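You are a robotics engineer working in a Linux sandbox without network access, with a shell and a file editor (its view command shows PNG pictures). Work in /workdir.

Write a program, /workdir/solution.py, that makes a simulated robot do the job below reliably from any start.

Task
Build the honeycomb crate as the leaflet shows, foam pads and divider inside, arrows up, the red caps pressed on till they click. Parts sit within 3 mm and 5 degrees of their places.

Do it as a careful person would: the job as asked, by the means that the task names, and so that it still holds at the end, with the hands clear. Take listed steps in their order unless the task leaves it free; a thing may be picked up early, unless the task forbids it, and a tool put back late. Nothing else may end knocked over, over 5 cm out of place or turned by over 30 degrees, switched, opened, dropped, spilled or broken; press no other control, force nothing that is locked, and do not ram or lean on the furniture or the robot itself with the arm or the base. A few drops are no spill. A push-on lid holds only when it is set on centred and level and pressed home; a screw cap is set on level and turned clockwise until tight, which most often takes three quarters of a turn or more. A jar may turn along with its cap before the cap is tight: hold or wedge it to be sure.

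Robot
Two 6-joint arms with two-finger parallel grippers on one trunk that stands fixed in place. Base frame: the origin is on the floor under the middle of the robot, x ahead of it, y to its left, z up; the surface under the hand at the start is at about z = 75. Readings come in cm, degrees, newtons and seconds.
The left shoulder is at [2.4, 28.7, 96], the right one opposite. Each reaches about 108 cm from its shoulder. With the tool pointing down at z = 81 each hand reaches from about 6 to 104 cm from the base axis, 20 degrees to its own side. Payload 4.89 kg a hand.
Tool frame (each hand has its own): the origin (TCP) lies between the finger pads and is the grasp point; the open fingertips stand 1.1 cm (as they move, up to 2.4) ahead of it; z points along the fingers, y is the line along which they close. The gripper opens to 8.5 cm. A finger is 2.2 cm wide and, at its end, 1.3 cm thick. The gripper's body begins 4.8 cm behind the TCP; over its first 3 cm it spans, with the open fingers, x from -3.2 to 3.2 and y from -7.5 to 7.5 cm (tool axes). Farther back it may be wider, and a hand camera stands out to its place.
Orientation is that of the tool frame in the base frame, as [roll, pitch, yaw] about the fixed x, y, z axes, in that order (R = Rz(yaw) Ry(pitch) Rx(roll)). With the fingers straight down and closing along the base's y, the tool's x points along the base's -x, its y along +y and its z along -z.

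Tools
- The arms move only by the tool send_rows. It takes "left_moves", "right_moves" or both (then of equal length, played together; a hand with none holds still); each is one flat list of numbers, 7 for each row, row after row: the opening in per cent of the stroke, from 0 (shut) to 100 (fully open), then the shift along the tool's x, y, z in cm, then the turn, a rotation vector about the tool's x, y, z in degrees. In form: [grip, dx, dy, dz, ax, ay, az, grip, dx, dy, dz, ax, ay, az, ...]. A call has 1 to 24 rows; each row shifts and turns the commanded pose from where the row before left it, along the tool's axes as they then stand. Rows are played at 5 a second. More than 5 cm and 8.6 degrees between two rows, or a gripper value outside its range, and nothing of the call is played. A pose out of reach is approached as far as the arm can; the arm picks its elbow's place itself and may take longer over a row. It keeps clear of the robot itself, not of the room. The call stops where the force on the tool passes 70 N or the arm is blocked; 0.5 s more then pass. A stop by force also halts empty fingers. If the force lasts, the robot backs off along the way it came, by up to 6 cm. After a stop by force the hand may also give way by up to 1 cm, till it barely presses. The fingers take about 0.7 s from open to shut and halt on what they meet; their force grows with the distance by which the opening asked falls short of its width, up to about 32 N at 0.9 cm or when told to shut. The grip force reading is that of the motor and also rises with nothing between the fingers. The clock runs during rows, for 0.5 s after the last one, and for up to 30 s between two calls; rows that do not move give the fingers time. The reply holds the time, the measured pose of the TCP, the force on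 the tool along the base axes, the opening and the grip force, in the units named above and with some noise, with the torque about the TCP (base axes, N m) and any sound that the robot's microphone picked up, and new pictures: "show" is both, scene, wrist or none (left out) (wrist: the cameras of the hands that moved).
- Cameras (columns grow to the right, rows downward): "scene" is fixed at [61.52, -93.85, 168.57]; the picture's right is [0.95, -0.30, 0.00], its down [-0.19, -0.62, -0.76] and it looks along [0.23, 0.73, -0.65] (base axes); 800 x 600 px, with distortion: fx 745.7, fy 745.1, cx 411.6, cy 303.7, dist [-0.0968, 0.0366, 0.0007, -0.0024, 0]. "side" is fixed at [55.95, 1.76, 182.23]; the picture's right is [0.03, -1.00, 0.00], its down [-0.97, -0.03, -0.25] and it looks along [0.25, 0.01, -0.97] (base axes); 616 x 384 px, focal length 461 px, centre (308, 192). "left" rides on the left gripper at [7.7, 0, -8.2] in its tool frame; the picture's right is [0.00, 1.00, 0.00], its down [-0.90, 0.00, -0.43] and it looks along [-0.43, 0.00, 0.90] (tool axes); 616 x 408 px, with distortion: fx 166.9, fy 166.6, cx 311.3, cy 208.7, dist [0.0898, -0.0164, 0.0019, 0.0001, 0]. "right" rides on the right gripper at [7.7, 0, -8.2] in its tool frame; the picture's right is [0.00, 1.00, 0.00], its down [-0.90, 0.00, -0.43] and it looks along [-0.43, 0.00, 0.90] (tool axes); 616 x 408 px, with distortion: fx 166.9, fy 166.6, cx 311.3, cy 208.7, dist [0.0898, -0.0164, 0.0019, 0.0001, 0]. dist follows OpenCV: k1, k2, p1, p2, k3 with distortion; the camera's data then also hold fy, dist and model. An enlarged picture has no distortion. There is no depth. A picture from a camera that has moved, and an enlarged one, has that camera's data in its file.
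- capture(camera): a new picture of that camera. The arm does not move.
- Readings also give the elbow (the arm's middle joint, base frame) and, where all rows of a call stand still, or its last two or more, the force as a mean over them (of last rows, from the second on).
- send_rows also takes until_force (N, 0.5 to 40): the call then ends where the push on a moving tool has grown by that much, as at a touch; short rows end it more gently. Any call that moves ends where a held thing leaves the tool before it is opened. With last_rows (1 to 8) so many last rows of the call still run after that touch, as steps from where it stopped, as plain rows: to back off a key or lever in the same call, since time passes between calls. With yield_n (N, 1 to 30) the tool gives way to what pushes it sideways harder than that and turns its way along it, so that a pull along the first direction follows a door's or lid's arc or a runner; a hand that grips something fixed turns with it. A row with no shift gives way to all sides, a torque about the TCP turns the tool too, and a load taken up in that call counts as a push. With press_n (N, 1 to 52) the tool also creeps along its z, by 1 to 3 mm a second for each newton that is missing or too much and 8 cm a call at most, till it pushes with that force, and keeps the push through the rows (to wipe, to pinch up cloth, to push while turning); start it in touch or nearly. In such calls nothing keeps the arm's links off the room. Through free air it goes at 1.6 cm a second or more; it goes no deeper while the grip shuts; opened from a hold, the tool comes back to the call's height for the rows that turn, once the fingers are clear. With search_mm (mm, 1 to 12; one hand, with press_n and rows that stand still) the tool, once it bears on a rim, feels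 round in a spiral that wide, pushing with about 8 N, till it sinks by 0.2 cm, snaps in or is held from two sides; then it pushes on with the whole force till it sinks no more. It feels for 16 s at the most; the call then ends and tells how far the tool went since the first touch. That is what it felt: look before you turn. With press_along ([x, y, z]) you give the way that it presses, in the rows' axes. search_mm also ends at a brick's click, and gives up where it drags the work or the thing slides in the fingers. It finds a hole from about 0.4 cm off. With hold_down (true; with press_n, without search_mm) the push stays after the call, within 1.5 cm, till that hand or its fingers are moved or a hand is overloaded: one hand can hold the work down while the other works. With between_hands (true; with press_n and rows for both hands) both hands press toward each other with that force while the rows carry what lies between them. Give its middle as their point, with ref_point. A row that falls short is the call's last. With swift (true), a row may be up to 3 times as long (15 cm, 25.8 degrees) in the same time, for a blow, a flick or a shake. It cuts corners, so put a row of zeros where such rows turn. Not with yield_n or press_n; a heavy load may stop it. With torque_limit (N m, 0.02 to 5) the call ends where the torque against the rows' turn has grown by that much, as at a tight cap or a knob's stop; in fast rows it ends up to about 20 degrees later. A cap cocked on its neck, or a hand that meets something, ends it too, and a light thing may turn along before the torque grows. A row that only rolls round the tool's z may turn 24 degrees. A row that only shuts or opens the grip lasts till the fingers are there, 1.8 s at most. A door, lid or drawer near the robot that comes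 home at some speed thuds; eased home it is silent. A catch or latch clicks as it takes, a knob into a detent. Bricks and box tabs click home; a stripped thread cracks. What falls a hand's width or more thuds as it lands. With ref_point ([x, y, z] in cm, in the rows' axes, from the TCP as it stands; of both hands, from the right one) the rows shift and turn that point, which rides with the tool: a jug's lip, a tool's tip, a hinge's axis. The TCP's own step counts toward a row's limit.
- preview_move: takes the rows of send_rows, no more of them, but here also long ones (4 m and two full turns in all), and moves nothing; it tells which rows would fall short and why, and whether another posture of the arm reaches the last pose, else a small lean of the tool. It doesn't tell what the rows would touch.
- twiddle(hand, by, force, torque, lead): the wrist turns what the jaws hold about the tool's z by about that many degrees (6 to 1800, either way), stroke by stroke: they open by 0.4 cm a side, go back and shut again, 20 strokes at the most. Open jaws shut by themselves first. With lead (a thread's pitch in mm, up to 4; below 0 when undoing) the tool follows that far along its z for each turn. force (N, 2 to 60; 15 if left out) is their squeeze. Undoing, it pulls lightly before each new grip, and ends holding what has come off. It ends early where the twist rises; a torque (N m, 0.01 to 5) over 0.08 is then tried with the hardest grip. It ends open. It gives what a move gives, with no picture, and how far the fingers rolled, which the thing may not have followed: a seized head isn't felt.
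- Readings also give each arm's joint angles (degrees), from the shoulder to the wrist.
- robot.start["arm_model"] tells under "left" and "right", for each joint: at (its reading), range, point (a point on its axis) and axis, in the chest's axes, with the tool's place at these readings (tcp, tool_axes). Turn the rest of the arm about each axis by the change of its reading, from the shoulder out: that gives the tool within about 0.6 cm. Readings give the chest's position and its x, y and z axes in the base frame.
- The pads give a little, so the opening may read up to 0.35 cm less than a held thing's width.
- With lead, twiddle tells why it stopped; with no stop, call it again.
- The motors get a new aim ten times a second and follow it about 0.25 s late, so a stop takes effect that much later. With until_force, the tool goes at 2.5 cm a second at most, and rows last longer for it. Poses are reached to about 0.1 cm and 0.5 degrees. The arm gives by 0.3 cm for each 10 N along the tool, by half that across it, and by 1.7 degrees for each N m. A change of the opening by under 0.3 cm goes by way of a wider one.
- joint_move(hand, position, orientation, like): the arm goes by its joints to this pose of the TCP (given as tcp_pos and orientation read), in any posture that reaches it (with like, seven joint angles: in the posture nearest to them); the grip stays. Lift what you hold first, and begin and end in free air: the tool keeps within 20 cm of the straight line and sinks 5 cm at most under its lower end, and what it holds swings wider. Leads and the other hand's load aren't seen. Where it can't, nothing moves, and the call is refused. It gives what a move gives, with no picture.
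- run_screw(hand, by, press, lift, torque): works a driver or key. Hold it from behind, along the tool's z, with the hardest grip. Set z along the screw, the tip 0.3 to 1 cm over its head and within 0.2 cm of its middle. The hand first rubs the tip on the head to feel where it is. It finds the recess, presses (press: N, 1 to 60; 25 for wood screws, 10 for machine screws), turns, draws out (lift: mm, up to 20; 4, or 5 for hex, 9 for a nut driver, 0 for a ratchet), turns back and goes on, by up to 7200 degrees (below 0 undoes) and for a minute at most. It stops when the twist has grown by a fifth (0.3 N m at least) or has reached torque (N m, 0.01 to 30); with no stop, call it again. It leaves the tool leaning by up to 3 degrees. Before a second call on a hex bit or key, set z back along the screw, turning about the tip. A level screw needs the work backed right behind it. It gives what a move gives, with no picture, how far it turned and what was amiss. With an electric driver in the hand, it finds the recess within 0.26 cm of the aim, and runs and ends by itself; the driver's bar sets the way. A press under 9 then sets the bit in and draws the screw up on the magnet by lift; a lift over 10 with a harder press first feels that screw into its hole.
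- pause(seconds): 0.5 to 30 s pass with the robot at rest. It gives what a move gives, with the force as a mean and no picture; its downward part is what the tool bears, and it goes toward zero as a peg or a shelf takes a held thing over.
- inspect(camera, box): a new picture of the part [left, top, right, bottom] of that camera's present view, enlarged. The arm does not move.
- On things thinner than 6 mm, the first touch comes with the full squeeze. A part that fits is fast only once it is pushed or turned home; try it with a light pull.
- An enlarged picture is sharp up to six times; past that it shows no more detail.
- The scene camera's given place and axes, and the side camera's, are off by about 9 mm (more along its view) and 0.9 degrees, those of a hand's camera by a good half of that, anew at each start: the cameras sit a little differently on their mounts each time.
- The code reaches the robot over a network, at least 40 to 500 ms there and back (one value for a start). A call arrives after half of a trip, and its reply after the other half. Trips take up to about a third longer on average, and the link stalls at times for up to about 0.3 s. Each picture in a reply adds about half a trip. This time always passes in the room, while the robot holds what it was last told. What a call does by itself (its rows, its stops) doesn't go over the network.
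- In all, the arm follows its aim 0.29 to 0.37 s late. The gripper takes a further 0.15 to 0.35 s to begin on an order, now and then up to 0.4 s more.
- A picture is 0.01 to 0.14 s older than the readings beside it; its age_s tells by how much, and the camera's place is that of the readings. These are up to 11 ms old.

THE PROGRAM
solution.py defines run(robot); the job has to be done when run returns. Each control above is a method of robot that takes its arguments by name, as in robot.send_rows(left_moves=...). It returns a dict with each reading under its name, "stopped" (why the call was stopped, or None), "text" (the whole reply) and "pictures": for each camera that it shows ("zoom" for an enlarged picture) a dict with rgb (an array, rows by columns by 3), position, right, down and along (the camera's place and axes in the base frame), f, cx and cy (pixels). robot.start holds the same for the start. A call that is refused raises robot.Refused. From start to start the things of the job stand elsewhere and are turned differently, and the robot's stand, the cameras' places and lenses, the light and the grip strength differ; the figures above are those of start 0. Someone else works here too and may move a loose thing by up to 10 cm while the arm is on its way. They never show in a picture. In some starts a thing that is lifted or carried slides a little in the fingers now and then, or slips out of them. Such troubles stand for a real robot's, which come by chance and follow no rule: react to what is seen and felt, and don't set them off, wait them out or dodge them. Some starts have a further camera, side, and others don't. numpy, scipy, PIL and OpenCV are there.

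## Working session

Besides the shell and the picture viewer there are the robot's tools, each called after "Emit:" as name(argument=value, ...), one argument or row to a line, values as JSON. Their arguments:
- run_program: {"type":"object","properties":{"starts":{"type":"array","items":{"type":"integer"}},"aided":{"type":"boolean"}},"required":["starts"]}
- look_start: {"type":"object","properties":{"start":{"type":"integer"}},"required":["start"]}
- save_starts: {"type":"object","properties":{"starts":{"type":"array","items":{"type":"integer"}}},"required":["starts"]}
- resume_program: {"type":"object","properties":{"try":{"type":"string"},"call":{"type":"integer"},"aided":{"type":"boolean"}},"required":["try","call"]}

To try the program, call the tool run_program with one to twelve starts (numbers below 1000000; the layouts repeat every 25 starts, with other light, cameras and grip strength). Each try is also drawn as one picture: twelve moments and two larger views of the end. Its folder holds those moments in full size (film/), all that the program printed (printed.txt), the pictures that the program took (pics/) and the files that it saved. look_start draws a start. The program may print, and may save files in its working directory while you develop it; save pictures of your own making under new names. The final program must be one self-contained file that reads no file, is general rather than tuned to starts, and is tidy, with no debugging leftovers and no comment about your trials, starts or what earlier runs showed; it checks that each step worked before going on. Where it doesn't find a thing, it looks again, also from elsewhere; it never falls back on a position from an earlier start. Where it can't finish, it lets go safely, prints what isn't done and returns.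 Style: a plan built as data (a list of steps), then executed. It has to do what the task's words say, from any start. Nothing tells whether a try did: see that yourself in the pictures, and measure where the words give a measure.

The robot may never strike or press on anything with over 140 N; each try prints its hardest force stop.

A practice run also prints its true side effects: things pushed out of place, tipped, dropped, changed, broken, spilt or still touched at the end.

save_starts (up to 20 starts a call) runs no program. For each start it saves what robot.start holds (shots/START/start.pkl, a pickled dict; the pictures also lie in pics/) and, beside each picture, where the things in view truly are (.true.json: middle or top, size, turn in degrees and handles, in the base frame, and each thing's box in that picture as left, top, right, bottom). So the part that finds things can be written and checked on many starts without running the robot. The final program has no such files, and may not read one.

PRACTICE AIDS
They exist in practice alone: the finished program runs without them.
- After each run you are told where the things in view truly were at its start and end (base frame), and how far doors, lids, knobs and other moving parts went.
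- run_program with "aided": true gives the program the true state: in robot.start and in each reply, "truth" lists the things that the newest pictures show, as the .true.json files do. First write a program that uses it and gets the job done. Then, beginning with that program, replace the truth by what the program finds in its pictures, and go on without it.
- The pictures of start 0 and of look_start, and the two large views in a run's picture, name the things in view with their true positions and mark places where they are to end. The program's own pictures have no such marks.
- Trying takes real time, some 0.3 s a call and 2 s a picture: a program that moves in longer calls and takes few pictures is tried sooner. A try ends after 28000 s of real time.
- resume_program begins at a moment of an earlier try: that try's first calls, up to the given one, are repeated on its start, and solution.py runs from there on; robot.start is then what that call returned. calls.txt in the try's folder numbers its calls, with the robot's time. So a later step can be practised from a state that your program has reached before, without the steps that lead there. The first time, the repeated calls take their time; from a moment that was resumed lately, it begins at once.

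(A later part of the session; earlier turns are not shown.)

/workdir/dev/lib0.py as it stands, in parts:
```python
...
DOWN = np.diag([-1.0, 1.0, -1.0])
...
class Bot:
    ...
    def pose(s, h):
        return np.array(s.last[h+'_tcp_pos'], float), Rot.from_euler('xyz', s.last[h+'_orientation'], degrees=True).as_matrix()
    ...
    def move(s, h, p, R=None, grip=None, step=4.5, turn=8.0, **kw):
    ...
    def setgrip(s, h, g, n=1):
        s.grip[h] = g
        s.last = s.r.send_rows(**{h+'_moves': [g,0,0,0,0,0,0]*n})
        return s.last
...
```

Emit:
run_program(
  starts=[0],
  aided=true,
)

```text
start 0: the program ran to its end; ended at 114 s after 85 calls; force stops 0; side effects: none; picture: runs/008_start0/film.png
truly, at the start (base frame, cm): corner post middle [90.5, -16.0, 82.1], turned -90.0 degrees; corner post middle [90.5, -20.0, 82.1], turned 0.0 degrees; corner post middle [89.5, -25.0, 82.1], turned 90.0 degrees; corner post middle [89.5, -31.0, 82.1], turned 180.0 degrees; short wall middle [66.4, -24.5, 80.8], turned -90.0 degrees; short wall middle [69.7, -24.5, 80.8], turned -90.0 degrees; white divider middle [73.0, -24.5, 80.0], turned -90.0 degrees; long wall middle [76.3, -24.5, 80.8], turned -90.0 degrees; long wall middle [79.6, -24.5, 80.8], turned -90.0 degrees; foam pad middle [89.0, 31.0, 76.0], turned -90.0 degrees; foam pad middle [97.9, 31.8, 76.0], turned -91.0 degrees; crate lid middle [75.2, 37.7, 77.2], turned -89.0 degrees; corner cap middle [91.2, 17.8, 75.9], turned -25.0 degrees; corner cap middle [91.8, 8.1, 75.9], turned -12.0 degrees; corner cap middle [91.0, 1.1, 75.9], turned 27.0 degrees; corner cap middle [93.0, -4.8, 75.9], turned 6.0 degrees
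truly, at the end (base frame, cm): corner post middle [90.5, -16.0, 82.1], turned -90.0 degrees; corner post middle [90.5, -20.0, 82.1], turned 0.0 degrees; corner post middle [89.5, -25.0, 82.1], turned 90.0 degrees; corner post middle [89.5, -31.0, 82.1], turned 180.0 degrees; short wall middle [66.4, -24.5, 80.8], turned -90.0 degrees; short wall middle [69.7, -24.5, 80.8], turned -90.0 degrees; white divider middle [73.0, -24.5, 80.0], turned -90.0 degrees; long wall middle [76.3, -24.5, 80.8], turned -90.0 degrees; long wall middle [79.6, -24.5, 80.8], turned -90.0 degrees; foam pad middle [89.0, 31.0, 76.0], turned -90.0 degrees; foam pad middle [97.9, 31.8, 76.0], turned -91.0 degrees; crate lid middle [75.2, 37.7, 77.2], turned -89.0 degrees; corner cap middle [91.2, 17.8, 75.9], turned -25.0 degrees; corner cap middle [91.8, 8.1, 75.9], turned -12.0 degrees; corner cap middle [91.0, 1.1, 75.9], turned 27.0 degrees; corner cap middle [93.0, -4.8, 75.9], turned 6.0 degrees
01 -0.    0.09  0.24]
x 0.21 [ 0.13 -0.02 -0.01 -0.    0.09  0.24]
x 0.24 [ 0.24 -0.06  0.06  0.   -0.    0.2 ]
x 0.27 [ 0.19 -0.13  0.06  0.   -0.    0.2 ]
x 0.3 [ 0.27 -0.06  0.05 -0.    0.09  0.24]
rot 0.15 [ 0.05 -0.01  0.07  0.    0.09  0.24]
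rot 0.3 [ 0.01 -0.09  0.07  0.    0.09  0.24]
rot 0.44999999999999996 [ 0.04 -0.09  0.08  0.2   0.54  0.25]
rot 0.6 [ 0.02 -0.1  -0.05  0.2   0.54  0.25]
rot 0.75 [ 0.02 -0.11 -0.05  0.2   0.54  0.25]
rot 0.8999999999999999 [ 0.02 -0.1  -0.06 -0.19  1.18  0.25]
rot 1.05 [ 0.03 -0.1  -0.04 -0.19  1.18  0.25]
rot 1.2 [ 0.06 -0.01 -0.03 -0.19  1.18  0.25]
rot+z 0.15 [ 0.06  0.03 -0.14  0.01  0.43  0.16]
rot+z 0.3 [-0.02  0.13 -0.08  0.01  0.43  0.16]
rot+z 0.44999999999999996 [-0.05  0.02 -0.08  0.01  0.43  0.26]
[82, 14, 96] [-0.16  0.19 -0.02 -0.    0.27  0.23] [-0.14  0.06 -0.04  0.1   0.18  0.28] [-0.12 -0.04 -0.07 -0.    0.27  0.23] [-0.11 -0.05 -0.07 -0.    0.18  0.18]
[68, 14, 96] [-0.01 -0.16 -0.23  0.1   0.09  0.14] [ 0.   -0.07 -0.17 -0.    0.18  0.28] [ 0.01 -0.09 -0.1  -0.    0.27  0.23] [ 0.01  0.   -0.02 -0.    0.18  0.28]
[68, -6, 96] [ 0.23 -0.13  0.03  0.2   0.18  0.28] [ 0.26 -0.11 -0.01 -0.    0.18  0.28] [ 0.01 -0.14 -0.23 -0.    0.27  0.23] [ 0.05 -0.06 -0.18 -0.    0.18  0.18]
[82, -6, 96] [-0.19 -0.11  0.03 -0.    0.36  0.37] [ 0.    0.01 -0.07 -0.    0.18  0.28] [-0.15 -0.01 -0.21 -0.    0.18  0.28] [ 0.05  0.04 -0.31 -0.    0.18  0.18]
[90, -20, 96] [-0.5  -0.24 -0.14  0.1   0.27  0.33] [-0.34 -0.19 -0.11 -0.    0.18  0.28] [-0.11 -0.02 -0.32 -0.    0.27  0.33] [-0.08  0.05 -0.31 -0.    0.18  0.18]
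[70, -24, 96] [ 0.04 -0.28 -0.21  0.1   0.09  0.24] [ 0.09 -0.17 -0.29 -0.    0.27  0.23] [ 0.08 -0.06 -0.25 -0.    0.18  0.28] [ 0.05 -0.14 -0.29 -0.    0.18  0.28]
clock: 114.2
left_tcp_pos: [54.91, 30.08, 107.92]
left_orientation: [180.0, 0.0, -180.0]
left_ft_force: [0.0, -0.4, 0.7]
left_moment: [0.0, 0.04, 0.01]
left_width: 8.53
left_gripper_force: 0.0
left_joint angles: [-1.8, -0.2, 0.0, 99.6, 99.4, 90.0, -1.8]
left_elbow: [6.14, 41.14, 138.27]
right_tcp_pos: [70.05, -24.14, 95.71]
right_orientation: [179.8, 25.0, -89.8]
right_ft_force: [-0.5, -0.1, -0.4]
right_moment: [-0.02, -0.01, 0.02]
right_width: 8.51
right_gripper_force: 0.1
right_joint angles: [-5.2, 24.6, 0.0, 90.4, 112.2, 65.1, -96.0]
right_elbow: [23.79, -42.9, 134.67]
right joints allow a turn about the tool's z of: [270.0, -80.0]
chest position: [0.01, -0.01, 95.98]
chest axes: [[1.0, 0.0, 0.0], [0.0, 1.0, 0.0], [0.0, 0.0, 1.0]]
```

```bash
cd /workdir; head -32 runs/008_start0/printed.txt
```

```text
first [-0.13  0.18 -0.07 -0.1   0.27 -0.07]
hold [-0.12  0.18 -0.06 -0.1   0.27 -0.17]
4 [1, 0, 0] [-0.01  0.3  -0.17 -0.1   0.27 -0.17] [-0.07  0.25  0.02 -0.    0.    0.  ]
4 [-1, 0, 0] [ 0.16 -0.09  0.05  0.   -0.09  0.16] [ 0.07 -0.11 -0.1  -0.    0.18  0.28]
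4 [0, 1, 0] [ 0.08 -0.25 -0.04 -0.1   0.09  0.24] [-0.15 -0.31 -0.09  0.1  -0.09  0.16]
4 [0, -1, 0] [-0.03 -0.17  0.06  0.1   0.    0.2 ] [-0.12 -0.28  0.12 -0.    0.09  0.24]
4 [0, 0, 1] [ 0.07 -0.17 -0.01 -0.    0.09  0.24] [ 0.   -0.01  0.25 -0.    0.09  0.24]
4 [0, 0, -1] [-0.01 -0.1   0.28  0.    0.    0.2 ] [-0.18 -0.1   0.27 -0.    0.09  0.14]
1 [1, 0, 0] [-0.17 -0.03  0.18 -0.    0.09  0.24] [-0.15 -0.01  0.14  0.   -0.    0.2 ]
1 [-1, 0, 0] [-0.19  0.01  0.16  0.   -0.    0.2 ] [-0.27 -0.03  0.15 -0.    0.09  0.24]
1 [0, 1, 0] [-0.16  0.    0.02 -0.    0.09  0.24] [-0.07  0.   -0.04  0.1   0.    0.2 ]
1 [0, -1, 0] [ 0.04 -0.03 -0.05 -0.    0.09  0.24] [-0.12 -0.09  0.06 -0.    0.09  0.24]
1 [0, 0, 1] [-0.08 -0.02  0.05  0.   -0.    0.2 ] [-0.09 -0.04  0.05 -0.    0.09  0.24]
1 [0, 0, -1] [-0.11 -0.11  0.1   0.   -0.    0.2 ] [-0.11 -0.15  0.18 -0.    0.09  0.24]
0.3 [1, 0, 0] [-0.1  -0.14  0.09 -0.    0.09  0.24] [-0.03 -0.07  0.09 -0.    0.09  0.24]
0.3 [-1, 0, 0] [-0.01  0.02 -0.02  0.   -0.    0.2 ] [ 0.    0.03 -0.01 -0.    0.09  0.24]
0.3 [0, 1, 0] [-0.02  0.07 -0.03 -0.    0.09  0.24] [-0.04  0.01 -0.03  0.   -0.    0.2 ]
0.3 [0, -1, 0] [-0.01  0.    0.    0.   -0.    0.2 ] [-0.01  0.04 -0.01 -0.    0.09  0.24]
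0.3 [0, 0, 1] [ 0.    0.02  0.07  0.   -0.    0.2 ] [-0.02  0.02  0.03 -0.    0.09  0.24]
0.3 [0, 0, -1] [ 0.    0.03  0.06 -0.    0.09  0.24] [-0.03  0.02 -0.04 -0.    0.09  0.24]
x 0.03 [ 0.04 -0.11 -0.06 -0.    0.09  0.24]
x 0.06 [ 0.04 -0.11 -0.05 -0.    0.09  0.24]
x 0.09 [ 0.06  0.01 -0.04 -0.    0.09  0.24]
x 0.12 [ 0.14 -0.02 -0.02 -0.    0.09  0.24]
x 0.15 [ 0.13 -0.02 -0.01 -0.    0.09  0.24]
x 0.18 [ 0.13 -0.02 -0.01 -0.    0.09  0.24]
x 0.21 [ 0.13 -0.02 -0.01 -0.    0.09  0.24]
x 0.24 [ 0.24 -0.06  0.06  0.   -0.    0.2 ]
x 0.27 [ 0.19 -0.13  0.06  0.   -0.    0.2 ]
x 0.3 [ 0.27 -0.06  0.05 -0.    0.09  0.24]
rot 0.15 [ 0.05 -0.01  0.07  0.    0.09  0.24]
rot 0.3 [ 0.01 -0.09  0.07  0.    0.09  0.24]
```

```bash
cd /workdir; cat dev/lib0.py > solution.py; cat >> solution.py <<'E'

def run(robot):
    np.set_printoptions(precision=2,suppress=True,linewidth=160)
    b = Bot(robot)
    h='right'
    b.move('left',[55,30,108],DOWN); b.move(h,[70,-10,102],DOWN); b.setgrip(h,100,3)
    def rows(row,n=1,hold=0,**kw):
        p,R=b.pose(h)
        b.last=robot.send_rows(right_moves=[100,*[float(v) for v in row]]*n+[100,0,0,0,0,0,0]*hold,**kw)
        p1,R1=b.pose(h)
        return np.r_[R.T@(p1-p),Rot.from_matrix(R.T@R1).as_rotvec(degrees=True)]-np.array(row)*n
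    for s,n in ((.01,1),(.04,1),(.1,1),(.5,1),(.53,1),(2,1),(4,1),(.1,10),(.5,8)):
        E=np.array([rows([0,0,s*(1 if i%2 else -1),0,0,0],n) for i in range(8)])
        print(s,n,'sd',E.std(0)); print(E[:,:3].T)
    for a in (.1,.2,.3,.5,.7,1,2):
        E=np.array([rows([0,0,0,a*(1 if i>=4 else -1),0,0]) for i in range(8)])
        print('rot',a); print(E.T[[0,1,2,3]])
E
```

```text
(no output)
```

Emit:
run_program(
  starts=[0],
  aided=true,
)

```text
start 0: the program ran to its end; ended at 177 s after 131 calls; force stops 0; side effects: none; picture: runs/009_start0/film.png
truly, at the start (base frame, cm): corner post middle [90.5, -16.0, 82.1], turned -90.0 degrees; corner post middle [90.5, -20.0, 82.1], turned 0.0 degrees; corner post middle [89.5, -25.0, 82.1], turned 90.0 degrees; corner post middle [89.5, -31.0, 82.1], turned 180.0 degrees; short wall middle [66.4, -24.5, 80.8], turned -90.0 degrees; short wall middle [69.7, -24.5, 80.8], turned -90.0 degrees; white divider middle [73.0, -24.5, 80.0], turned -90.0 degrees; long wall middle [76.3, -24.5, 80.8], turned -90.0 degrees; long wall middle [79.6, -24.5, 80.8], turned -90.0 degrees; foam pad middle [89.0, 31.0, 76.0], turned -90.0 degrees; foam pad middle [97.9, 31.8, 76.0], turned -91.0 degrees; crate lid middle [75.2, 37.7, 77.2], turned -89.0 degrees; corner cap middle [91.2, 17.8, 75.9], turned -25.0 degrees; corner cap middle [91.8, 8.1, 75.9], turned -12.0 degrees; corner cap middle [91.0, 1.1, 75.9], turned 27.0 degrees; corner cap middle [93.0, -4.8, 75.9], turned 6.0 degrees
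truly, at the end (base frame, cm): corner post middle [90.5, -16.0, 82.1], turned -90.0 degrees; corner post middle [90.5, -20.0, 82.1], turned 0.0 degrees; corner post middle [89.5, -25.0, 82.1], turned 90.0 degrees; corner post middle [89.5, -31.0, 82.1], turned 180.0 degrees; short wall middle [66.4, -24.5, 80.8], turned -90.0 degrees; short wall middle [69.7, -24.5, 80.8], turned -90.0 degrees; white divider middle [73.0, -24.5, 80.0], turned -90.0 degrees; long wall middle [76.3, -24.5, 80.8], turned -90.0 degrees; long wall middle [79.6, -24.5, 80.8], turned -90.0 degrees; foam pad middle [89.0, 31.0, 76.0], turned -90.0 degrees; foam pad middle [97.9, 31.8, 76.0], turned -91.0 degrees; crate lid middle [75.2, 37.7, 77.2], turned -89.0 degrees; corner cap middle [91.2, 17.8, 75.9], turned -25.0 degrees; corner cap middle [91.8, 8.1, 75.9], turned -12.0 degrees; corner cap middle [91.0, 1.1, 75.9], turned 27.0 degrees; corner cap middle [93.0, -4.8, 75.9], turned 6.0 degrees
7  0.1  -0.07  0.01 -0.02  0.03 -0.05]]
0.53 1 sd [0.05 0.05 0.03 0.09 0.07 0.  ]
[[ 0.02 -0.01  0.01 -0.1   0.06 -0.03  0.06 -0.08]
 [-0.03  0.01 -0.01 -0.02 -0.09  0.01  0.09 -0.05]
 [-0.06  0.01  0.01  0.05  0.02 -0.02  0.05  0.02]]
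2 1 sd [0.12 0.15 0.1  0.07 0.09 0.  ]
[[ 0.18 -0.11  0.08 -0.09  0.02  0.05 -0.18  0.12]
 [ 0.06 -0.05  0.11 -0.36 -0.01  0.17  0.01  0.06]
 [-0.18  0.1  -0.12  0.01 -0.12  0.04  0.1  -0.08]]
4 1 sd [0.08 0.16 0.12 0.07 0.1  0.  ]
[[ 0.04 -0.12 -0.1  -0.04  0.06  0.12 -0.07 -0.03]
 [-0.13 -0.1   0.07 -0.2  -0.04  0.33  0.05  0.14]
 [ 0.   -0.01  0.16  0.14 -0.13 -0.05  0.1   0.28]]
0.1 10 sd [0.07 0.05 0.12 0.07 0.03 0.  ]
[[ 0.14  0.1  -0.01 -0.08  0.01  0.01  0.03 -0.04]
 [-0.11  0.03 -0.    0.01  0.01  0.02 -0.04 -0.08]
 [-0.3   0.05 -0.1   0.09 -0.08  0.02  0.01  0.05]]
0.5 8 sd [0.11 0.08 0.04 0.05 0.06 0.  ]
[[ 0.12 -0.2   0.04  0.01 -0.17  0.11  0.    0.03]
 [-0.02  0.12 -0.05 -0.1   0.16 -0.06  0.05  0.05]
 [-0.04 -0.03 -0.02  0.09  0.01  0.01 -0.02 -0.05]]
rot 0.1
[[ 0.01  0.    0.   -0.    0.03  0.11 -0.01  0.  ]
 [-0.    0.    0.   -0.01 -0.12  0.02  0.01  0.  ]
 [-0.01  0.    0.01 -0.01  0.09  0.01  0.    0.  ]
 [ 0.1   0.1  -0.4   0.1  -0.1  -0.1   0.4  -0.1 ]]
rot 0.2
[[ 0.   -0.   -0.   -0.01 -0.   -0.   -0.    0.  ]
 [ 0.    0.1   0.   -0.03  0.01  0.02 -0.01  0.  ]
 [ 0.   -0.   -0.01 -0.    0.01 -0.01  0.01  0.  ]
 [ 0.2  -0.3   0.2  -0.3  -0.2   0.3  -0.2  -0.2 ]]
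rot 0.3
[[-0.04  0.01  0.03 -0.01 -0.04 -0.05  0.09  0.02]
 [-0.11 -0.   -0.02  0.04  0.1  -0.15  0.06 -0.08]
 [-0.02  0.   -0.09  0.   -0.02  0.12 -0.1   0.07]
 [ 0.3   0.3  -0.2  -0.1   0.1  -0.3   0.2   0.2 ]]
rot 0.5
[[ 0.01 -0.04  0.01  0.01 -0.12 -0.01  0.12 -0.1 ]
 [-0.05  0.11 -0.01  0.02 -0.06  0.01  0.05 -0.02]
 [-0.06 -0.01 -0.01  0.1   0.01 -0.02  0.01 -0.01]
 [ 0.   -0.1   0.    0.   -0.   -0.   -0.    0.1 ]]
rot 0.7
[[ 0.08 -0.01 -0.01 -0.02 -0.01  0.01 -0.    0.01]
 [ 0.01 -0.03  0.01  0.09  0.   -0.    0.03  0.01]
 [ 0.02  0.01 -0.14  0.13 -0.01  0.   -0.01 -0.01]
 [ 0.   -0.1   0.1   0.1  -0.2  -0.1  -0.2   0.4 ]]
rot 1
[[-0.   -0.08  0.01  0.08 -0.01 -0.13 -0.01  0.04]
 [-0.03 -0.03 -0.03 -0.01 -0.01  0.01 -0.03  0.02]
 [ 0.01 -0.09 -0.01  0.1  -0.03  0.02 -0.04 -0.04]
 [-0.2   0.1  -0.1   0.1  -0.    0.1  -0.1  -0.1 ]]
rot 2
[[-0.    0.08 -0.08  0.02  0.01  0.08 -0.03 -0.03]
 [-0.02  0.03 -0.01  0.02 -0.02  0.08 -0.07 -0.03]
 [ 0.04 -0.08  0.07  0.01  0.11 -0.02 -0.01 -0.09]
 [-0.1   0.3  -0.1   0.2  -0.2   0.2  -0.4  -0.  ]]
```

```bash
cd /workdir; head -52 runs/009_start0/printed.txt
```

```text
0.01 1 sd [0.05 0.05 0.06 0.05 0.07 0.  ]
[[-0.14 -0.   -0.07  0.01 -0.01  0.    0.01 -0.  ]
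 [ 0.08 -0.01 -0.11 -0.    0.    0.   -0.   -0.02]
 [ 0.03 -0.11  0.01 -0.01  0.01 -0.01  0.01 -0.13]]
0.04 1 sd [0.04 0.02 0.04 0.   0.   0.  ]
[[ 0.   -0.    0.    0.    0.    0.    0.    0.11]
 [ 0.   -0.01  0.    0.    0.    0.    0.    0.05]
 [ 0.04 -0.04  0.04 -0.04  0.04 -0.04  0.04 -0.01]]
0.1 1 sd [0.06 0.02 0.06 0.   0.09 0.  ]
[[-0.13  0.01 -0.08  0.07  0.03 -0.03  0.02  0.  ]
 [-0.05  0.   -0.02  0.02  0.01 -0.02  0.03  0.  ]
 [ 0.03  0.08 -0.01 -0.11 -0.01  0.01 -0.02 -0.09]]
0.5 1 sd [0.04 0.04 0.06 0.05 0.05 0.  ]
[[-0.02 -0.07 -0.03  0.09 -0.02  0.    0.01 -0.02]
 [-0.02 -0.03  0.1   0.02 -0.02 -0.02  0.02  0.02]
 [ 0.08  0.07  0.1  -0.07  0.01 -0.02  0.03 -0.05]]
0.53 1 sd [0.05 0.05 0.03 0.09 0.07 0.  ]
[[ 0.02 -0.01  0.01 -0.1   0.06 -0.03  0.06 -0.08]
 [-0.03  0.01 -0.01 -0.02 -0.09  0.01  0.09 -0.05]
 [-0.06  0.01  0.01  0.05  0.02 -0.02  0.05  0.02]]
2 1 sd [0.12 0.15 0.1  0.07 0.09 0.  ]
[[ 0.18 -0.11  0.08 -0.09  0.02  0.05 -0.18  0.12]
 [ 0.06 -0.05  0.11 -0.36 -0.01  0.17  0.01  0.06]
 [-0.18  0.1  -0.12  0.01 -0.12  0.04  0.1  -0.08]]
4 1 sd [0.08 0.16 0.12 0.07 0.1  0.  ]
[[ 0.04 -0.12 -0.1  -0.04  0.06  0.12 -0.07 -0.03]
 [-0.13 -0.1   0.07 -0.2  -0.04  0.33  0.05  0.14]
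 [ 0.   -0.01  0.16  0.14 -0.13 -0.05  0.1   0.28]]
0.1 10 sd [0.07 0.05 0.12 0.07 0.03 0.  ]
[[ 0.14  0.1  -0.01 -0.08  0.01  0.01  0.03 -0.04]
 [-0.11  0.03 -0.    0.01  0.01  0.02 -0.04 -0.08]
 [-0.3   0.05 -0.1   0.09 -0.08  0.02  0.01  0.05]]
0.5 8 sd [0.11 0.08 0.04 0.05 0.06 0.  ]
[[ 0.12 -0.2   0.04  0.01 -0.17  0.11  0.    0.03]
 [-0.02  0.12 -0.05 -0.1   0.16 -0.06  0.05  0.05]
 [-0.04 -0.03 -0.02  0.09  0.01  0.01 -0.02 -0.05]]
rot 0.1
[[ 0.01  0.    0.   -0.    0.03  0.11 -0.01  0.  ]
 [-0.    0.    0.   -0.01 -0.12  0.02  0.01  0.  ]
 [-0.01  0.    0.01 -0.01  0.09  0.01  0.    0.  ]
 [ 0.1   0.1  -0.4   0.1  -0.1  -0.1   0.4  -0.1 ]]
rot 0.2
[[ 0.   -0.   -0.   -0.01 -0.   -0.   -0.    0.  ]
 [ 0.    0.1   0.   -0.03  0.01  0.02 -0.01  0.  ]
 [ 0.   -0.   -0.01 -0.    0.01 -0.01  0.01  0.  ]
 [ 0.2  -0.3   0.2  -0.3  -0.2   0.3  -0.2  -0.2 ]]
rot 0.3
[[-0.04  0.01  0.03 -0.01 -0.04 -0.05  0.09  0.02]
 [-0.11 -0.   -0.02  0.04  0.1  -0.15  0.06 -0.08]
 [-0.02  0.   -0.09  0.   -0.02  0.12 -0.1   0.07]
 [ 0.3   0.3  -0.2  -0.1   0.1  -0.3   0.2   0.2 ]]
rot 0.5
```

```bash
cd /workdir; cat > dev/lib1.py <<'E'
import math, pickle, re
import numpy as np
import cv2
from scipy.spatial.transform import Rotation as Rot
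np.set_printoptions(precision=2,suppress=True,linewidth=160)
DOWN = np.diag([-1.0, 1.0, -1.0]); UP=np.array([0,0,1.])
def rz(a): return Rot.from_euler('z', a, degrees=True).as_matrix()
def ry(a): return Rot.from_euler('y', a, degrees=True).as_matrix()
def rx(a): return Rot.from_euler('x', a, degrees=True).as_matrix()
def vec(*a): return np.array(a,float)
CAMP = np.array([7.7,0,-8.2])
def tip(w): return 2.4-5.7+math.sqrt(5.7**2-(w/2-.6)**2)
class Hand:
    def __init__(s,W,h):
        s.W=W; s.h=h; s.cR=s.R; s.g=min(100,s.width/.085)
    @property
    def p(s): return np.array(s.W.last[s.h+'_tcp_pos'])
    @property
    def R(s): return Rot.from_euler('xyz', s.W.last[s.h+'_orientation'], degrees=True).as_matrix()
    @property
    def width(s): return s.W.last[s.h+'_width']
    @property
    def F(s): return np.array(s.W.last[s.h+'_ft_force'])
    @property
    def M(s): return np.array(s.W.last[s.h+'_moment'])
    def send(s,rows,**kw):
        while rows:
            part,rows=rows[:24],rows[24:]
            r=s.W.last=s.W.r.send_rows(**{s.h+'_moves':[float(v) for x in part for v in x]},**kw)
            s.W.n+=1
            for l in r['text'].split('\n'):
                if not re.match(r'(left_|right_|chest|clock|(left|right) joints allow|stops so far|truth)',l): print('   #',s.W.n,l[:200])
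            if r['stopped']:
                s.cR=s.R; return False
        return True
    def path(s,pts,step=4.0,turn=7.5,**kw):
        p=s.p; rows=[]
        for q,R in pts:
            q=np.array(q,float); R=s.cR if R is None else R
            rv=Rot.from_matrix(s.cR.T@R).as_rotvec(degrees=True)
            n=max(1,int(math.ceil(max(np.linalg.norm(q-p)/step,np.linalg.norm(rv)/turn))))
            Q=s.cR
            for i in range(n):
                rows.append([s.g,*(Q.T@(q-p)/n),*(rv/n)]); Q=Q@Rot.from_rotvec(rv/n,degrees=True).as_matrix()
            p=q; s.cR=R
        return s.send(rows,**kw)
    def go(s,p,R=None,w=None,**kw):
        if w is not None: s.g=min(100,w/.085)
        return s.path([(p,R)],**kw)
    def settle(s,P,t=np.zeros(3),tol=.06,n=4):
        for i in range(n):
            e=P-(s.p+s.R@t)
            if np.abs(e).max()<tol: break
            s.go(s.p+e)
        return P-(s.p+s.R@t)
    def grip(s,w):
        s.g=min(100,w/.085); s.send([[s.g,0,0,0,0,0,0]])
    def zoom(s,pts,name,margin=4):
        c = s.p + s.R@CAMP
        A = (s.R @ np.array([[0,1,0],[-0.9029,0,-0.43],[-0.43,0,0.9029]]).T).T
        q = (np.array(pts,float)-c)@A.T
        uv,_ = cv2.projectPoints(q, np.zeros(3), np.zeros(3), np.array([[166.9,0,311.3],[0,166.6,208.7],[0,0,1]]), np.array([0.0898,-0.0164,0.0019,0.0001,0]))
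        uv = uv[:,0]
        lo = np.maximum(uv.min(0)-margin,0); hi=np.minimum(uv.max(0)+margin,[616,408])
        r=s.W.r.inspect(camera=s.h,box=[int(lo[0]),int(lo[1]),int(hi[0]),int(hi[1])]); s.W.n+=1
        s.W.save(name,r['pictures']['zoom']); return r
class World:
    def __init__(s,r):
        s.r=r; s.last=r.start; s.n=0; s.L=Hand(s,'left'); s.Rr=Hand(s,'right')
    def save(s, name, pic):
        cv2.imwrite(name+'.png', pic['rgb'][:, :, ::-1])
        pickle.dump({'pic':pic, 'state':{k:v for k,v in s.last.items() if k!='pictures'}}, open(name+'.pkl','wb'))
    def truth(s,name=None,near=None,cam='side'):
        r=s.r.capture(camera=cam); s.n+=1
        t=r['truth']; t=t['things'] if isinstance(t,dict) else t
        t=[x for x in t if name is None or x['name']==name]
        if near is not None: t.sort(key=lambda x:np.linalg.norm(np.array(x['centre'])-near))
        return t
def brief(t): return (t['name'],t['centre'],t['yaw'],t['tilt'])
def cube(c, d):
    return [np.array(c)+np.array(d)*[a,b_,c_]/2 for a in (-1,1) for b_ in (-1,1) for c_ in (-1,1)]
E
cat > dev/mech1.py <<'E'
C=vec(75.2,4.0,80.3)
def lean(az,tilt,flip=False):
    return rz(az)@ry(-tilt)@(rz(180) if flip else np.eye(3))@DOWN
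def report(W,H,name,near):
    t=W.truth(name,near,H.h)
    print('   truth',brief(t[0]) if t else None)
def pad(W,i,side):
    H=W.L
    t=sorted(W.truth('foam pad'),key=lambda t:(t['centre'][2]>78,t['centre'][0]))[0]
    c=np.array(t['centre']); yaw=t['yaw']+90
    tilt=0 if c[0]<93 else 0
    R=rz(yaw)@rz(90)@DOWN
    if c[0]>94: R=rz(yaw)@ry(-12)@rz(90)@DOWN
    g=c+UP*(-0.05)-R[:,2]*tip(4.8)
    H.path([((g[0]-3,g[1],92),R),(g+UP*4,R)]); H.grip(7); H.settle(g+UP*2); H.go(g); H.grip(0)
    print('pad width',H.width,H.F)
    Ro=H.R.T@rz(yaw); to=H.R.T@(c-H.p)
    H.go(g+UP*9); report(W,H,'foam pad',H.p); print('   expect',H.p+H.R@to)
    T=C+vec(side*3.7,0,1.0); R=Ro.T
    H.go(T+UP*4-R@to,R); H.zoom(cube(T+UP*2,[8,20,6]),f'pad{i}_hold'); H.settle(T+UP*1,to); H.go(H.p-UP*.65,until_force=6); print(' placed',H.p+H.R@to-T,H.F)
    H.grip(6); H.go(H.p+UP*10); report(W,H,'foam pad',T)
def post(W,i,y,sx,sy):
    H=W.Rr; R=lean(90,28)
    foot=vec(90,y,75.8); g=foot+vec(-sx*.55,0,8.2)-R[:,2]*.45
    H.go(g+UP*9,R,w=5); H.settle(g+UP*4.5); H.zoom(cube(foot+UP*6,[6,4,13]),f'post{i}_pre'); H.go(g); e=H.settle(g); H.grip(0)
    print('post',i,'width',H.width,e,H.F,H.M)
    to=H.R.T@(foot-H.p); Ro=H.R.T
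    H.zoom(cube(foot+UP*6,[6,4,13]),f'post{i}_grip')
    H.go(H.p+UP*3,step=1); print(' lifted',H.F,H.M)
    T=C+vec(sx*7.2,sy*10.5,0); R=Ro.T
    H.path([(g+UP*13.5,R),(vec(T[0],min(T[1],0),89.3)-R@to,R),(T+UP*3.5-R@to,R)])
    e=H.settle(T+UP*2.7,to); H.zoom(cube(T+UP*7,[6,4,15]),f'post{i}_hold'); report(W,H,'corner post',H.p); print('   expect',H.p+H.R@(to+Ro@vec(-sx*.55,-sy*.55,6.35)))
    H.go(T+UP*1.7-H.R@to,until_force=10); print(' in',H.p+H.R@to-T,H.F,H.M)
    H.go(T-UP*.3-H.R@to,until_force=10); print(' home',H.p+H.R@to-T,H.F,H.M)
    H.grip(5); H.go(H.p+vec(0,-1,6)); H.zoom(cube(T+UP*7,[6,4,15]),f'post{i}_done'); report(W,H,'corner post',T+UP*6)
    H.go(vec(T[0],-8,99))
def board(W,i,name,x,L,Ht,T,yaw,tilt):
    H=W.Rr; R=lean(90,tilt)
    foot=vec(x,-24.5,75.8); g=foot+UP*(Ht-2.1)-R[:,2]*2.35+R[:,2]*0
    H.path([((H.p[0],H.p[1],101),None),((g[0],g[1],98),R)]); H.go(vec(g[0],g[1],89.5),R,w=2.0); H.settle(vec(g[0],g[1],88.8)); H.go(g,until_force=8); e=H.settle(g); H.grip(0)
    print(name,i,'width',H.width,e,H.F,H.M)
    to=H.R.T@(foot-H.p); Ro=H.R.T
    H.zoom(cube(foot+UP*Ht,[4,L,2]),f'board{i}_grip')
    H.go(H.p+UP*3,step=1); print(' lifted',H.F,H.M)
    Rw=rz(yaw); R=Rw@Ro.T
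    top=1.25 if name=='white divider' else 9.95
    H.path([(vec(x,-24.5,93.8)-Ro.T@to,Ro.T),(vec(T[0],T[1],93.8)-R@to,R)])
    H.go(T+UP*(top+.6)-R@to)
    e=H.settle(T+UP*(top+.4),to); H.zoom(cube(T+UP*(top+Ht),Rw@vec(4,L,2)),f'board{i}_hold'); report(W,H,name,H.p); print('   expect',H.p+H.R@(to+Ro@vec(0,0,Ht/2)))
    W.L.zoom(cube(T+UP*(top+3),[22,22,14]),f'board{i}_other')
    ax=Rw@vec(0,1,0)
    if name!='white divider':
        R2=Rw@rx(-2.2)@Ro.T
        H.go(T+UP*(top+.6)-ax*.3-R2@to,R2); H.settle(T+UP*(top+.6)-ax*.3,to)
        H.go(T+UP*(top+.0)-ax*.3-H.R@to,until_force=6);print(' corner',H.p+H.R@to-T,H.F,H.M)
        H.go(T+UP*(top+.0)+ax*.1-H.R@to);print(' side',H.p+H.R@to-T,H.F,H.M)
        H.go(T+UP*(top-1)+ax*.1-H.R@to,until_force=6);print(' both',H.p+H.R@to-T,H.F,H.M)
        H.go(T+UP*(top-1.5)-R@to,R,until_force=8);print(' level',H.p+H.R@to-T,H.F,H.M)
        for z in (6,3,1):
            H.go(T+UP*z-H.R@to,until_force=10); print(' in',H.p+H.R@to-T,H.F,H.M)
    H.go(T-UP*.3-H.R@to,until_force=10); print(' home',H.p+H.R@to-T,H.F,H.M)
    H.grip(2.2); H.go(H.p+UP*6); report(W,H,name,T+UP*5)
def lid(W):
    H=W.L; t=W.truth('crate lid')[0]; c=np.array(t['centre']); yaw=t['yaw']+90
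    R=rz(yaw)@lean(90,10); foot=vec(c[0],c[1],75); g=foot+UP*2.1-R[:,2]*tip(4)
    H.go(g+UP*12,R,w=6.5); H.go(g+UP*4); H.settle(g+UP*3); H.go(g); H.grip(0); print('lid',H.width,H.F,H.M)
    to=H.R.T@(foot-H.p); Ro=H.R.T@rz(yaw); R=Ro.T; T=C+UP*9.95
    H.zoom(cube(foot+UP*1.5,[19,25,0]),'lid_grip')
    H.path([(g+UP*20,None),(T+UP*4.5-R@to,R)]); H.settle(T+UP*3.1,to); H.zoom(cube(T+UP*4.5,[19,25,0]),'lid_hold'); report(W,H,'crate lid',T); print('   expect',H.p+H.R@(to+Ro@vec(0,0,2.25)),H.F,H.M)
    H.go(T+UP*2-H.R@to,until_force=8); print(' in',H.p+H.R@to-T,H.F,H.M)
    H.go(T-UP*.3-H.R@to,until_force=10); print(' home',H.p+H.R@to-T,H.F,H.M)
    H.grip(6); H.go(H.p+UP*8); report(W,H,'crate lid',T)
def takecap(W,H,c,tilt=15):
    az=math.degrees(math.atan2(c[1]-(42 if H.h=='left' else -42),c[0]-6))
    R=lean(az,tilt); foot=vec(c[0],c[1],75); g=foot+UP*(.25+1.1*math.sin(math.radians(tilt)))-R[:,2]*tip(2.8)
    H.go(g+UP*8,R,w=4.5); H.settle(g+UP*2.5); H.go(g); H.settle(g); H.grip(0); print('cap',H.width,H.F,H.M)
    return H.R.T@(foot-H.p),H.R.T,az
def stage(W):
    H=W.L
    caps=sorted(W.truth('corner cap'),key=lambda t:-t['centre'][1])
    for i,t in enumerate(caps):
        to,Ro,az=takecap(W,H,t['centre'],22)
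        T=vec(88+5*(i%2),34-6*(i//2),75); R=rz(-az-8)@Ro.T
        H.path([(H.p+UP*7,None),(T+UP*7-R@to,R),(T+UP*.6-R@to,R)]); H.go(T-UP*.3-H.R@to,until_force=4); H.grip(4.5); H.go(H.p+UP*10)
def cap(W,i,sx,sy):
    H=W.L
    t=sorted(W.truth('corner cap'),key=lambda t:(t['centre'][2]>80,t['centre'][1]))[0]
    H.go(vec(t['centre'][0]-3,t['centre'][1]+2,99))
    to,Ro,az=takecap(W,H,t['centre'],14)
    T=C+vec(sx*7.2,sy*10.5,11.45); R=rz(math.degrees(math.atan2(T[1]-42,T[0]-6))-az)@Ro.T
    H.zoom(cube(H.p+H.R@to+UP,[4,4,2]),f'cap{i}_grip')
    H.path([(H.p+UP*21,None),(T+UP*4-R@to,R)]); H.settle(T+UP*1.6,to); H.zoom(cube(T+UP*2,[5,5,4]),f'cap{i}_hold'); report(W,H,'corner cap',T); print('   expect',H.p+H.R@(to+Ro@vec(0,0,.9)))
    for f in (5,10,10):
        H.go(T-UP*.3-H.R@to,until_force=f); print(' press',H.p+H.R@to-T,H.F,H.M); report(W,H,'corner cap',T)
    H.grip(4.5); H.go(H.p+UP*6); H.zoom(cube(T+UP*1,[5,5,4]),f'cap{i}_done'); report(W,H,'corner cap',T)
def run(robot):
    W=World(robot)
    W.Rr.go(vec(55,-35,105),DOWN)
    pad(W,0,1); pad(W,1,-1)
    stage(W)
    W.L.path([(vec(75,28,100),None),(vec(58,30,100),lean(-50,35))])
    W.Rr.go(vec(80,-30,100),lean(90,28))
    for i,a in enumerate(((-30.5,1,1),(-25.5,1,-1),(-20.5,-1,-1),(-15.5,-1,1))): post(W,i,*a)
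    board(W,0,'white divider',73,19.6,8.5,C,0,0)
    board(W,1,'long wall',79.6,18.9,9.95,C+vec(7.2,0,0),0,20)
    board(W,2,'long wall',76.3,18.9,9.95,C+vec(-7.2,0,0),0,10)
    board(W,3,'short wall',69.7,12.3,9.95,C+vec(0,10.5,0),-90,20)
    board(W,4,'short wall',66.4,12.3,9.95,C+vec(0,-10.5,0),-90,10)
    W.Rr.path([(W.Rr.p+UP*4,None),(vec(55,-35,105),DOWN)])
    lid(W)
    for i,a in enumerate(((1,-1),(-1,-1),(-1,1),(1,1))): cap(W,i,*a)
    W.L.go(vec(55,25,105),DOWN)
E
cat dev/lib1.py dev/mech1.py > solution.py
```

```text
(no output)
```

Emit:
run_program(
  starts=[0],
  aided=true,
)

```text
start 0: the program ran to its end; ended at 651 s after 476 calls; force stops 0; side effects: none; picture: runs/010_start0/film.png
truly, at the start (base frame, cm): corner post middle [90.5, -16.0, 82.1], turned -90.0 degrees; corner post middle [90.5, -20.0, 82.1], turned 0.0 degrees; corner post middle [89.5, -25.0, 82.1], turned 90.0 degrees; corner post middle [89.5, -31.0, 82.1], turned 180.0 degrees; short wall middle [66.4, -24.5, 80.8], turned -90.0 degrees; short wall middle [69.7, -24.5, 80.8], turned -90.0 degrees; white divider middle [73.0, -24.5, 80.0], turned -90.0 degrees; long wall middle [76.3, -24.5, 80.8], turned -90.0 degrees; long wall middle [79.6, -24.5, 80.8], turned -90.0 degrees; foam pad middle [89.0, 31.0, 76.0], turned -90.0 degrees; foam pad middle [97.9, 31.8, 76.0], turned -91.0 degrees; crate lid middle [75.2, 37.7, 77.2], turned -89.0 degrees; corner cap middle [91.2, 17.8, 75.9], turned -25.0 degrees; corner cap middle [91.8, 8.1, 75.9], turned -12.0 degrees; corner cap middle [91.0, 1.1, 75.9], turned 27.0 degrees; corner cap middle [93.0, -4.8, 75.9], turned 6.0 degrees
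truly, at the end (base frame, cm): corner post middle [68.6, 13.9, 86.6], turned -90.0 degrees; corner post middle [68.6, -6.0, 86.6], turned -1.0 degrees; corner post middle [81.9, -6.0, 86.6], turned 90.0 degrees; corner post middle [81.9, 13.8, 86.6], turned -180.0 degrees; short wall middle [70.7, -15.1, 79.2], turned 122.0 degrees; white divider middle [75.2, 4.0, 84.5], turned -90.0 degrees; long wall middle [68.1, 3.9, 85.3], turned -90.0 degrees; long wall middle [82.5, 3.9, 85.3], turned -90.0 degrees; foam pad middle [78.8, 3.9, 81.3], turned -90.0 degrees; foam pad middle [71.7, 3.9, 81.3], turned -90.0 degrees; crate lid middle [75.2, 4.0, 92.5], turned -90.0 degrees; corner cap middle [68.1, 14.4, 92.7], turned -35.0 degrees; corner cap middle [82.4, 14.4, 92.7], turned -12.0 degrees; corner cap middle [68.1, -6.6, 92.7], turned 17.0 degrees; corner cap middle [82.5, -6.6, 92.7], turned -2.0 degrees; quarter pad middle [67.5, -51.0, 76.5], turned -90.0 degrees
ruth ('corner cap', [82.4, -6.5, 92.8], -2.0, 0)
 press [ 0.06 -0.03  0.09] [-0.3 -0.5  8.1] [0.01 0.03 0.02]
   truth ('corner cap', [82.5, -6.6, 92.7], -2.0, 0)
 press [ 0.08 -0.06  0.07] [-0.2  0.3 12.1] [-0.08  0.03  0.01]
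   truth ('corner cap', [82.5, -6.6, 92.7], -2.0, 0)
   truth ('corner cap', [82.5, -6.6, 92.7], -2.0, 0)
cap 2.77 [-0.3  0.   0.4] [-0.04 -0.01  0.  ]
   truth ('corner cap', [68.0, -6.6, 94.3], 17.0, 0)
   expect [68.05 -6.56 94.29]
   # 411 heard: snap
   # 411 stopped in row 1 (left hand): the force on the tool changed by as much as was asked; the commanded pose now lies on the row's line, as far along as the tool got
 press [ 0.09 -0.08  0.09] [ 0.3 -0.6  0.2] [ 0.02 -0.04  0.02]
   truth ('corner cap', [68.1, -6.6, 92.7], 17.0, 0)
 press [-0.   -0.01  0.09] [ 1.4 -1.3  6.3] [-0.04 -0.09 -0.04]
   truth ('corner cap', [68.0, -6.5, 92.8], 17.0, 0)
 press [ 0.02 -0.05  0.08] [ 1.4 -0.3 14.4] [-0.05 -0.09 -0.03]
   truth ('corner cap', [68.0, -6.6, 92.7], 17.0, 0)
   truth ('corner cap', [68.1, -6.6, 92.7], 17.0, 0)
cap 2.76 [ 0.7  0.1 -0.8] [-0.03 -0.02  0.  ]
   truth ('corner cap', [68.0, 14.5, 94.3], -35.0, 0)
   expect [68.   14.55 94.23]
   # 438 heard: snap
   # 438 stopped in row 1 (left hand): the force on the tool changed by as much as was asked; the commanded pose now lies on the row's line, as far along as the tool got
 press [0.02 0.02 0.05] [-0.5  0.9  0. ] [-0.04 -0.04 -0.03]
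   truth ('corner cap', [68.1, 14.5, 92.8], -35.0, 0)
 press [0.02 0.   0.05] [ 0.1 -0.1  3.8] [-0.02  0.01  0.02]
   truth ('corner cap', [68.1, 14.5, 92.7], -35.0, 0)
 press [ 0.05 -0.01  0.04] [-2.2  1.4 11. ] [-0.01  0.   -0.01]
   truth ('corner cap', [68.1, 14.4, 92.7], -35.0, 0)
   truth ('corner cap', [68.1, 14.4, 92.7], -35.0, 0)
cap 2.77 [-0.6 -0.9  1.1] [ 0.   -0.01  0.03]
   truth ('corner cap', [82.3, 14.4, 94.3], -12.0, 1)
   expect [82.33 14.49 94.3 ]
   # 466 heard: snap
   # 466 stopped in row 1 (left hand): the force on the tool changed by as much as was asked; the commanded pose now lies on the row's line, as far along as the tool got
 press [0.17 0.09 0.1 ] [ 0.3 -0.3  0.6] [ 0.1  -0.09 -0.02]
   truth ('corner cap', [82.5, 14.4, 92.8], -12.0, 1)
 press [ 0.03 -0.01  0.07] [1.8 0.5 8.5] [ 0.12 -0.19  0.02]
   truth ('corner cap', [82.4, 14.4, 92.8], -12.0, 0)
 press [0.02 0.01 0.07] [ 1.4  0.5 13.5] [ 0.09 -0.13  0.  ]
   truth ('corner cap', [82.4, 14.4, 92.7], -12.0, 0)
   truth ('corner cap', [82.4, 14.4, 92.7], -12.0, 0)
```

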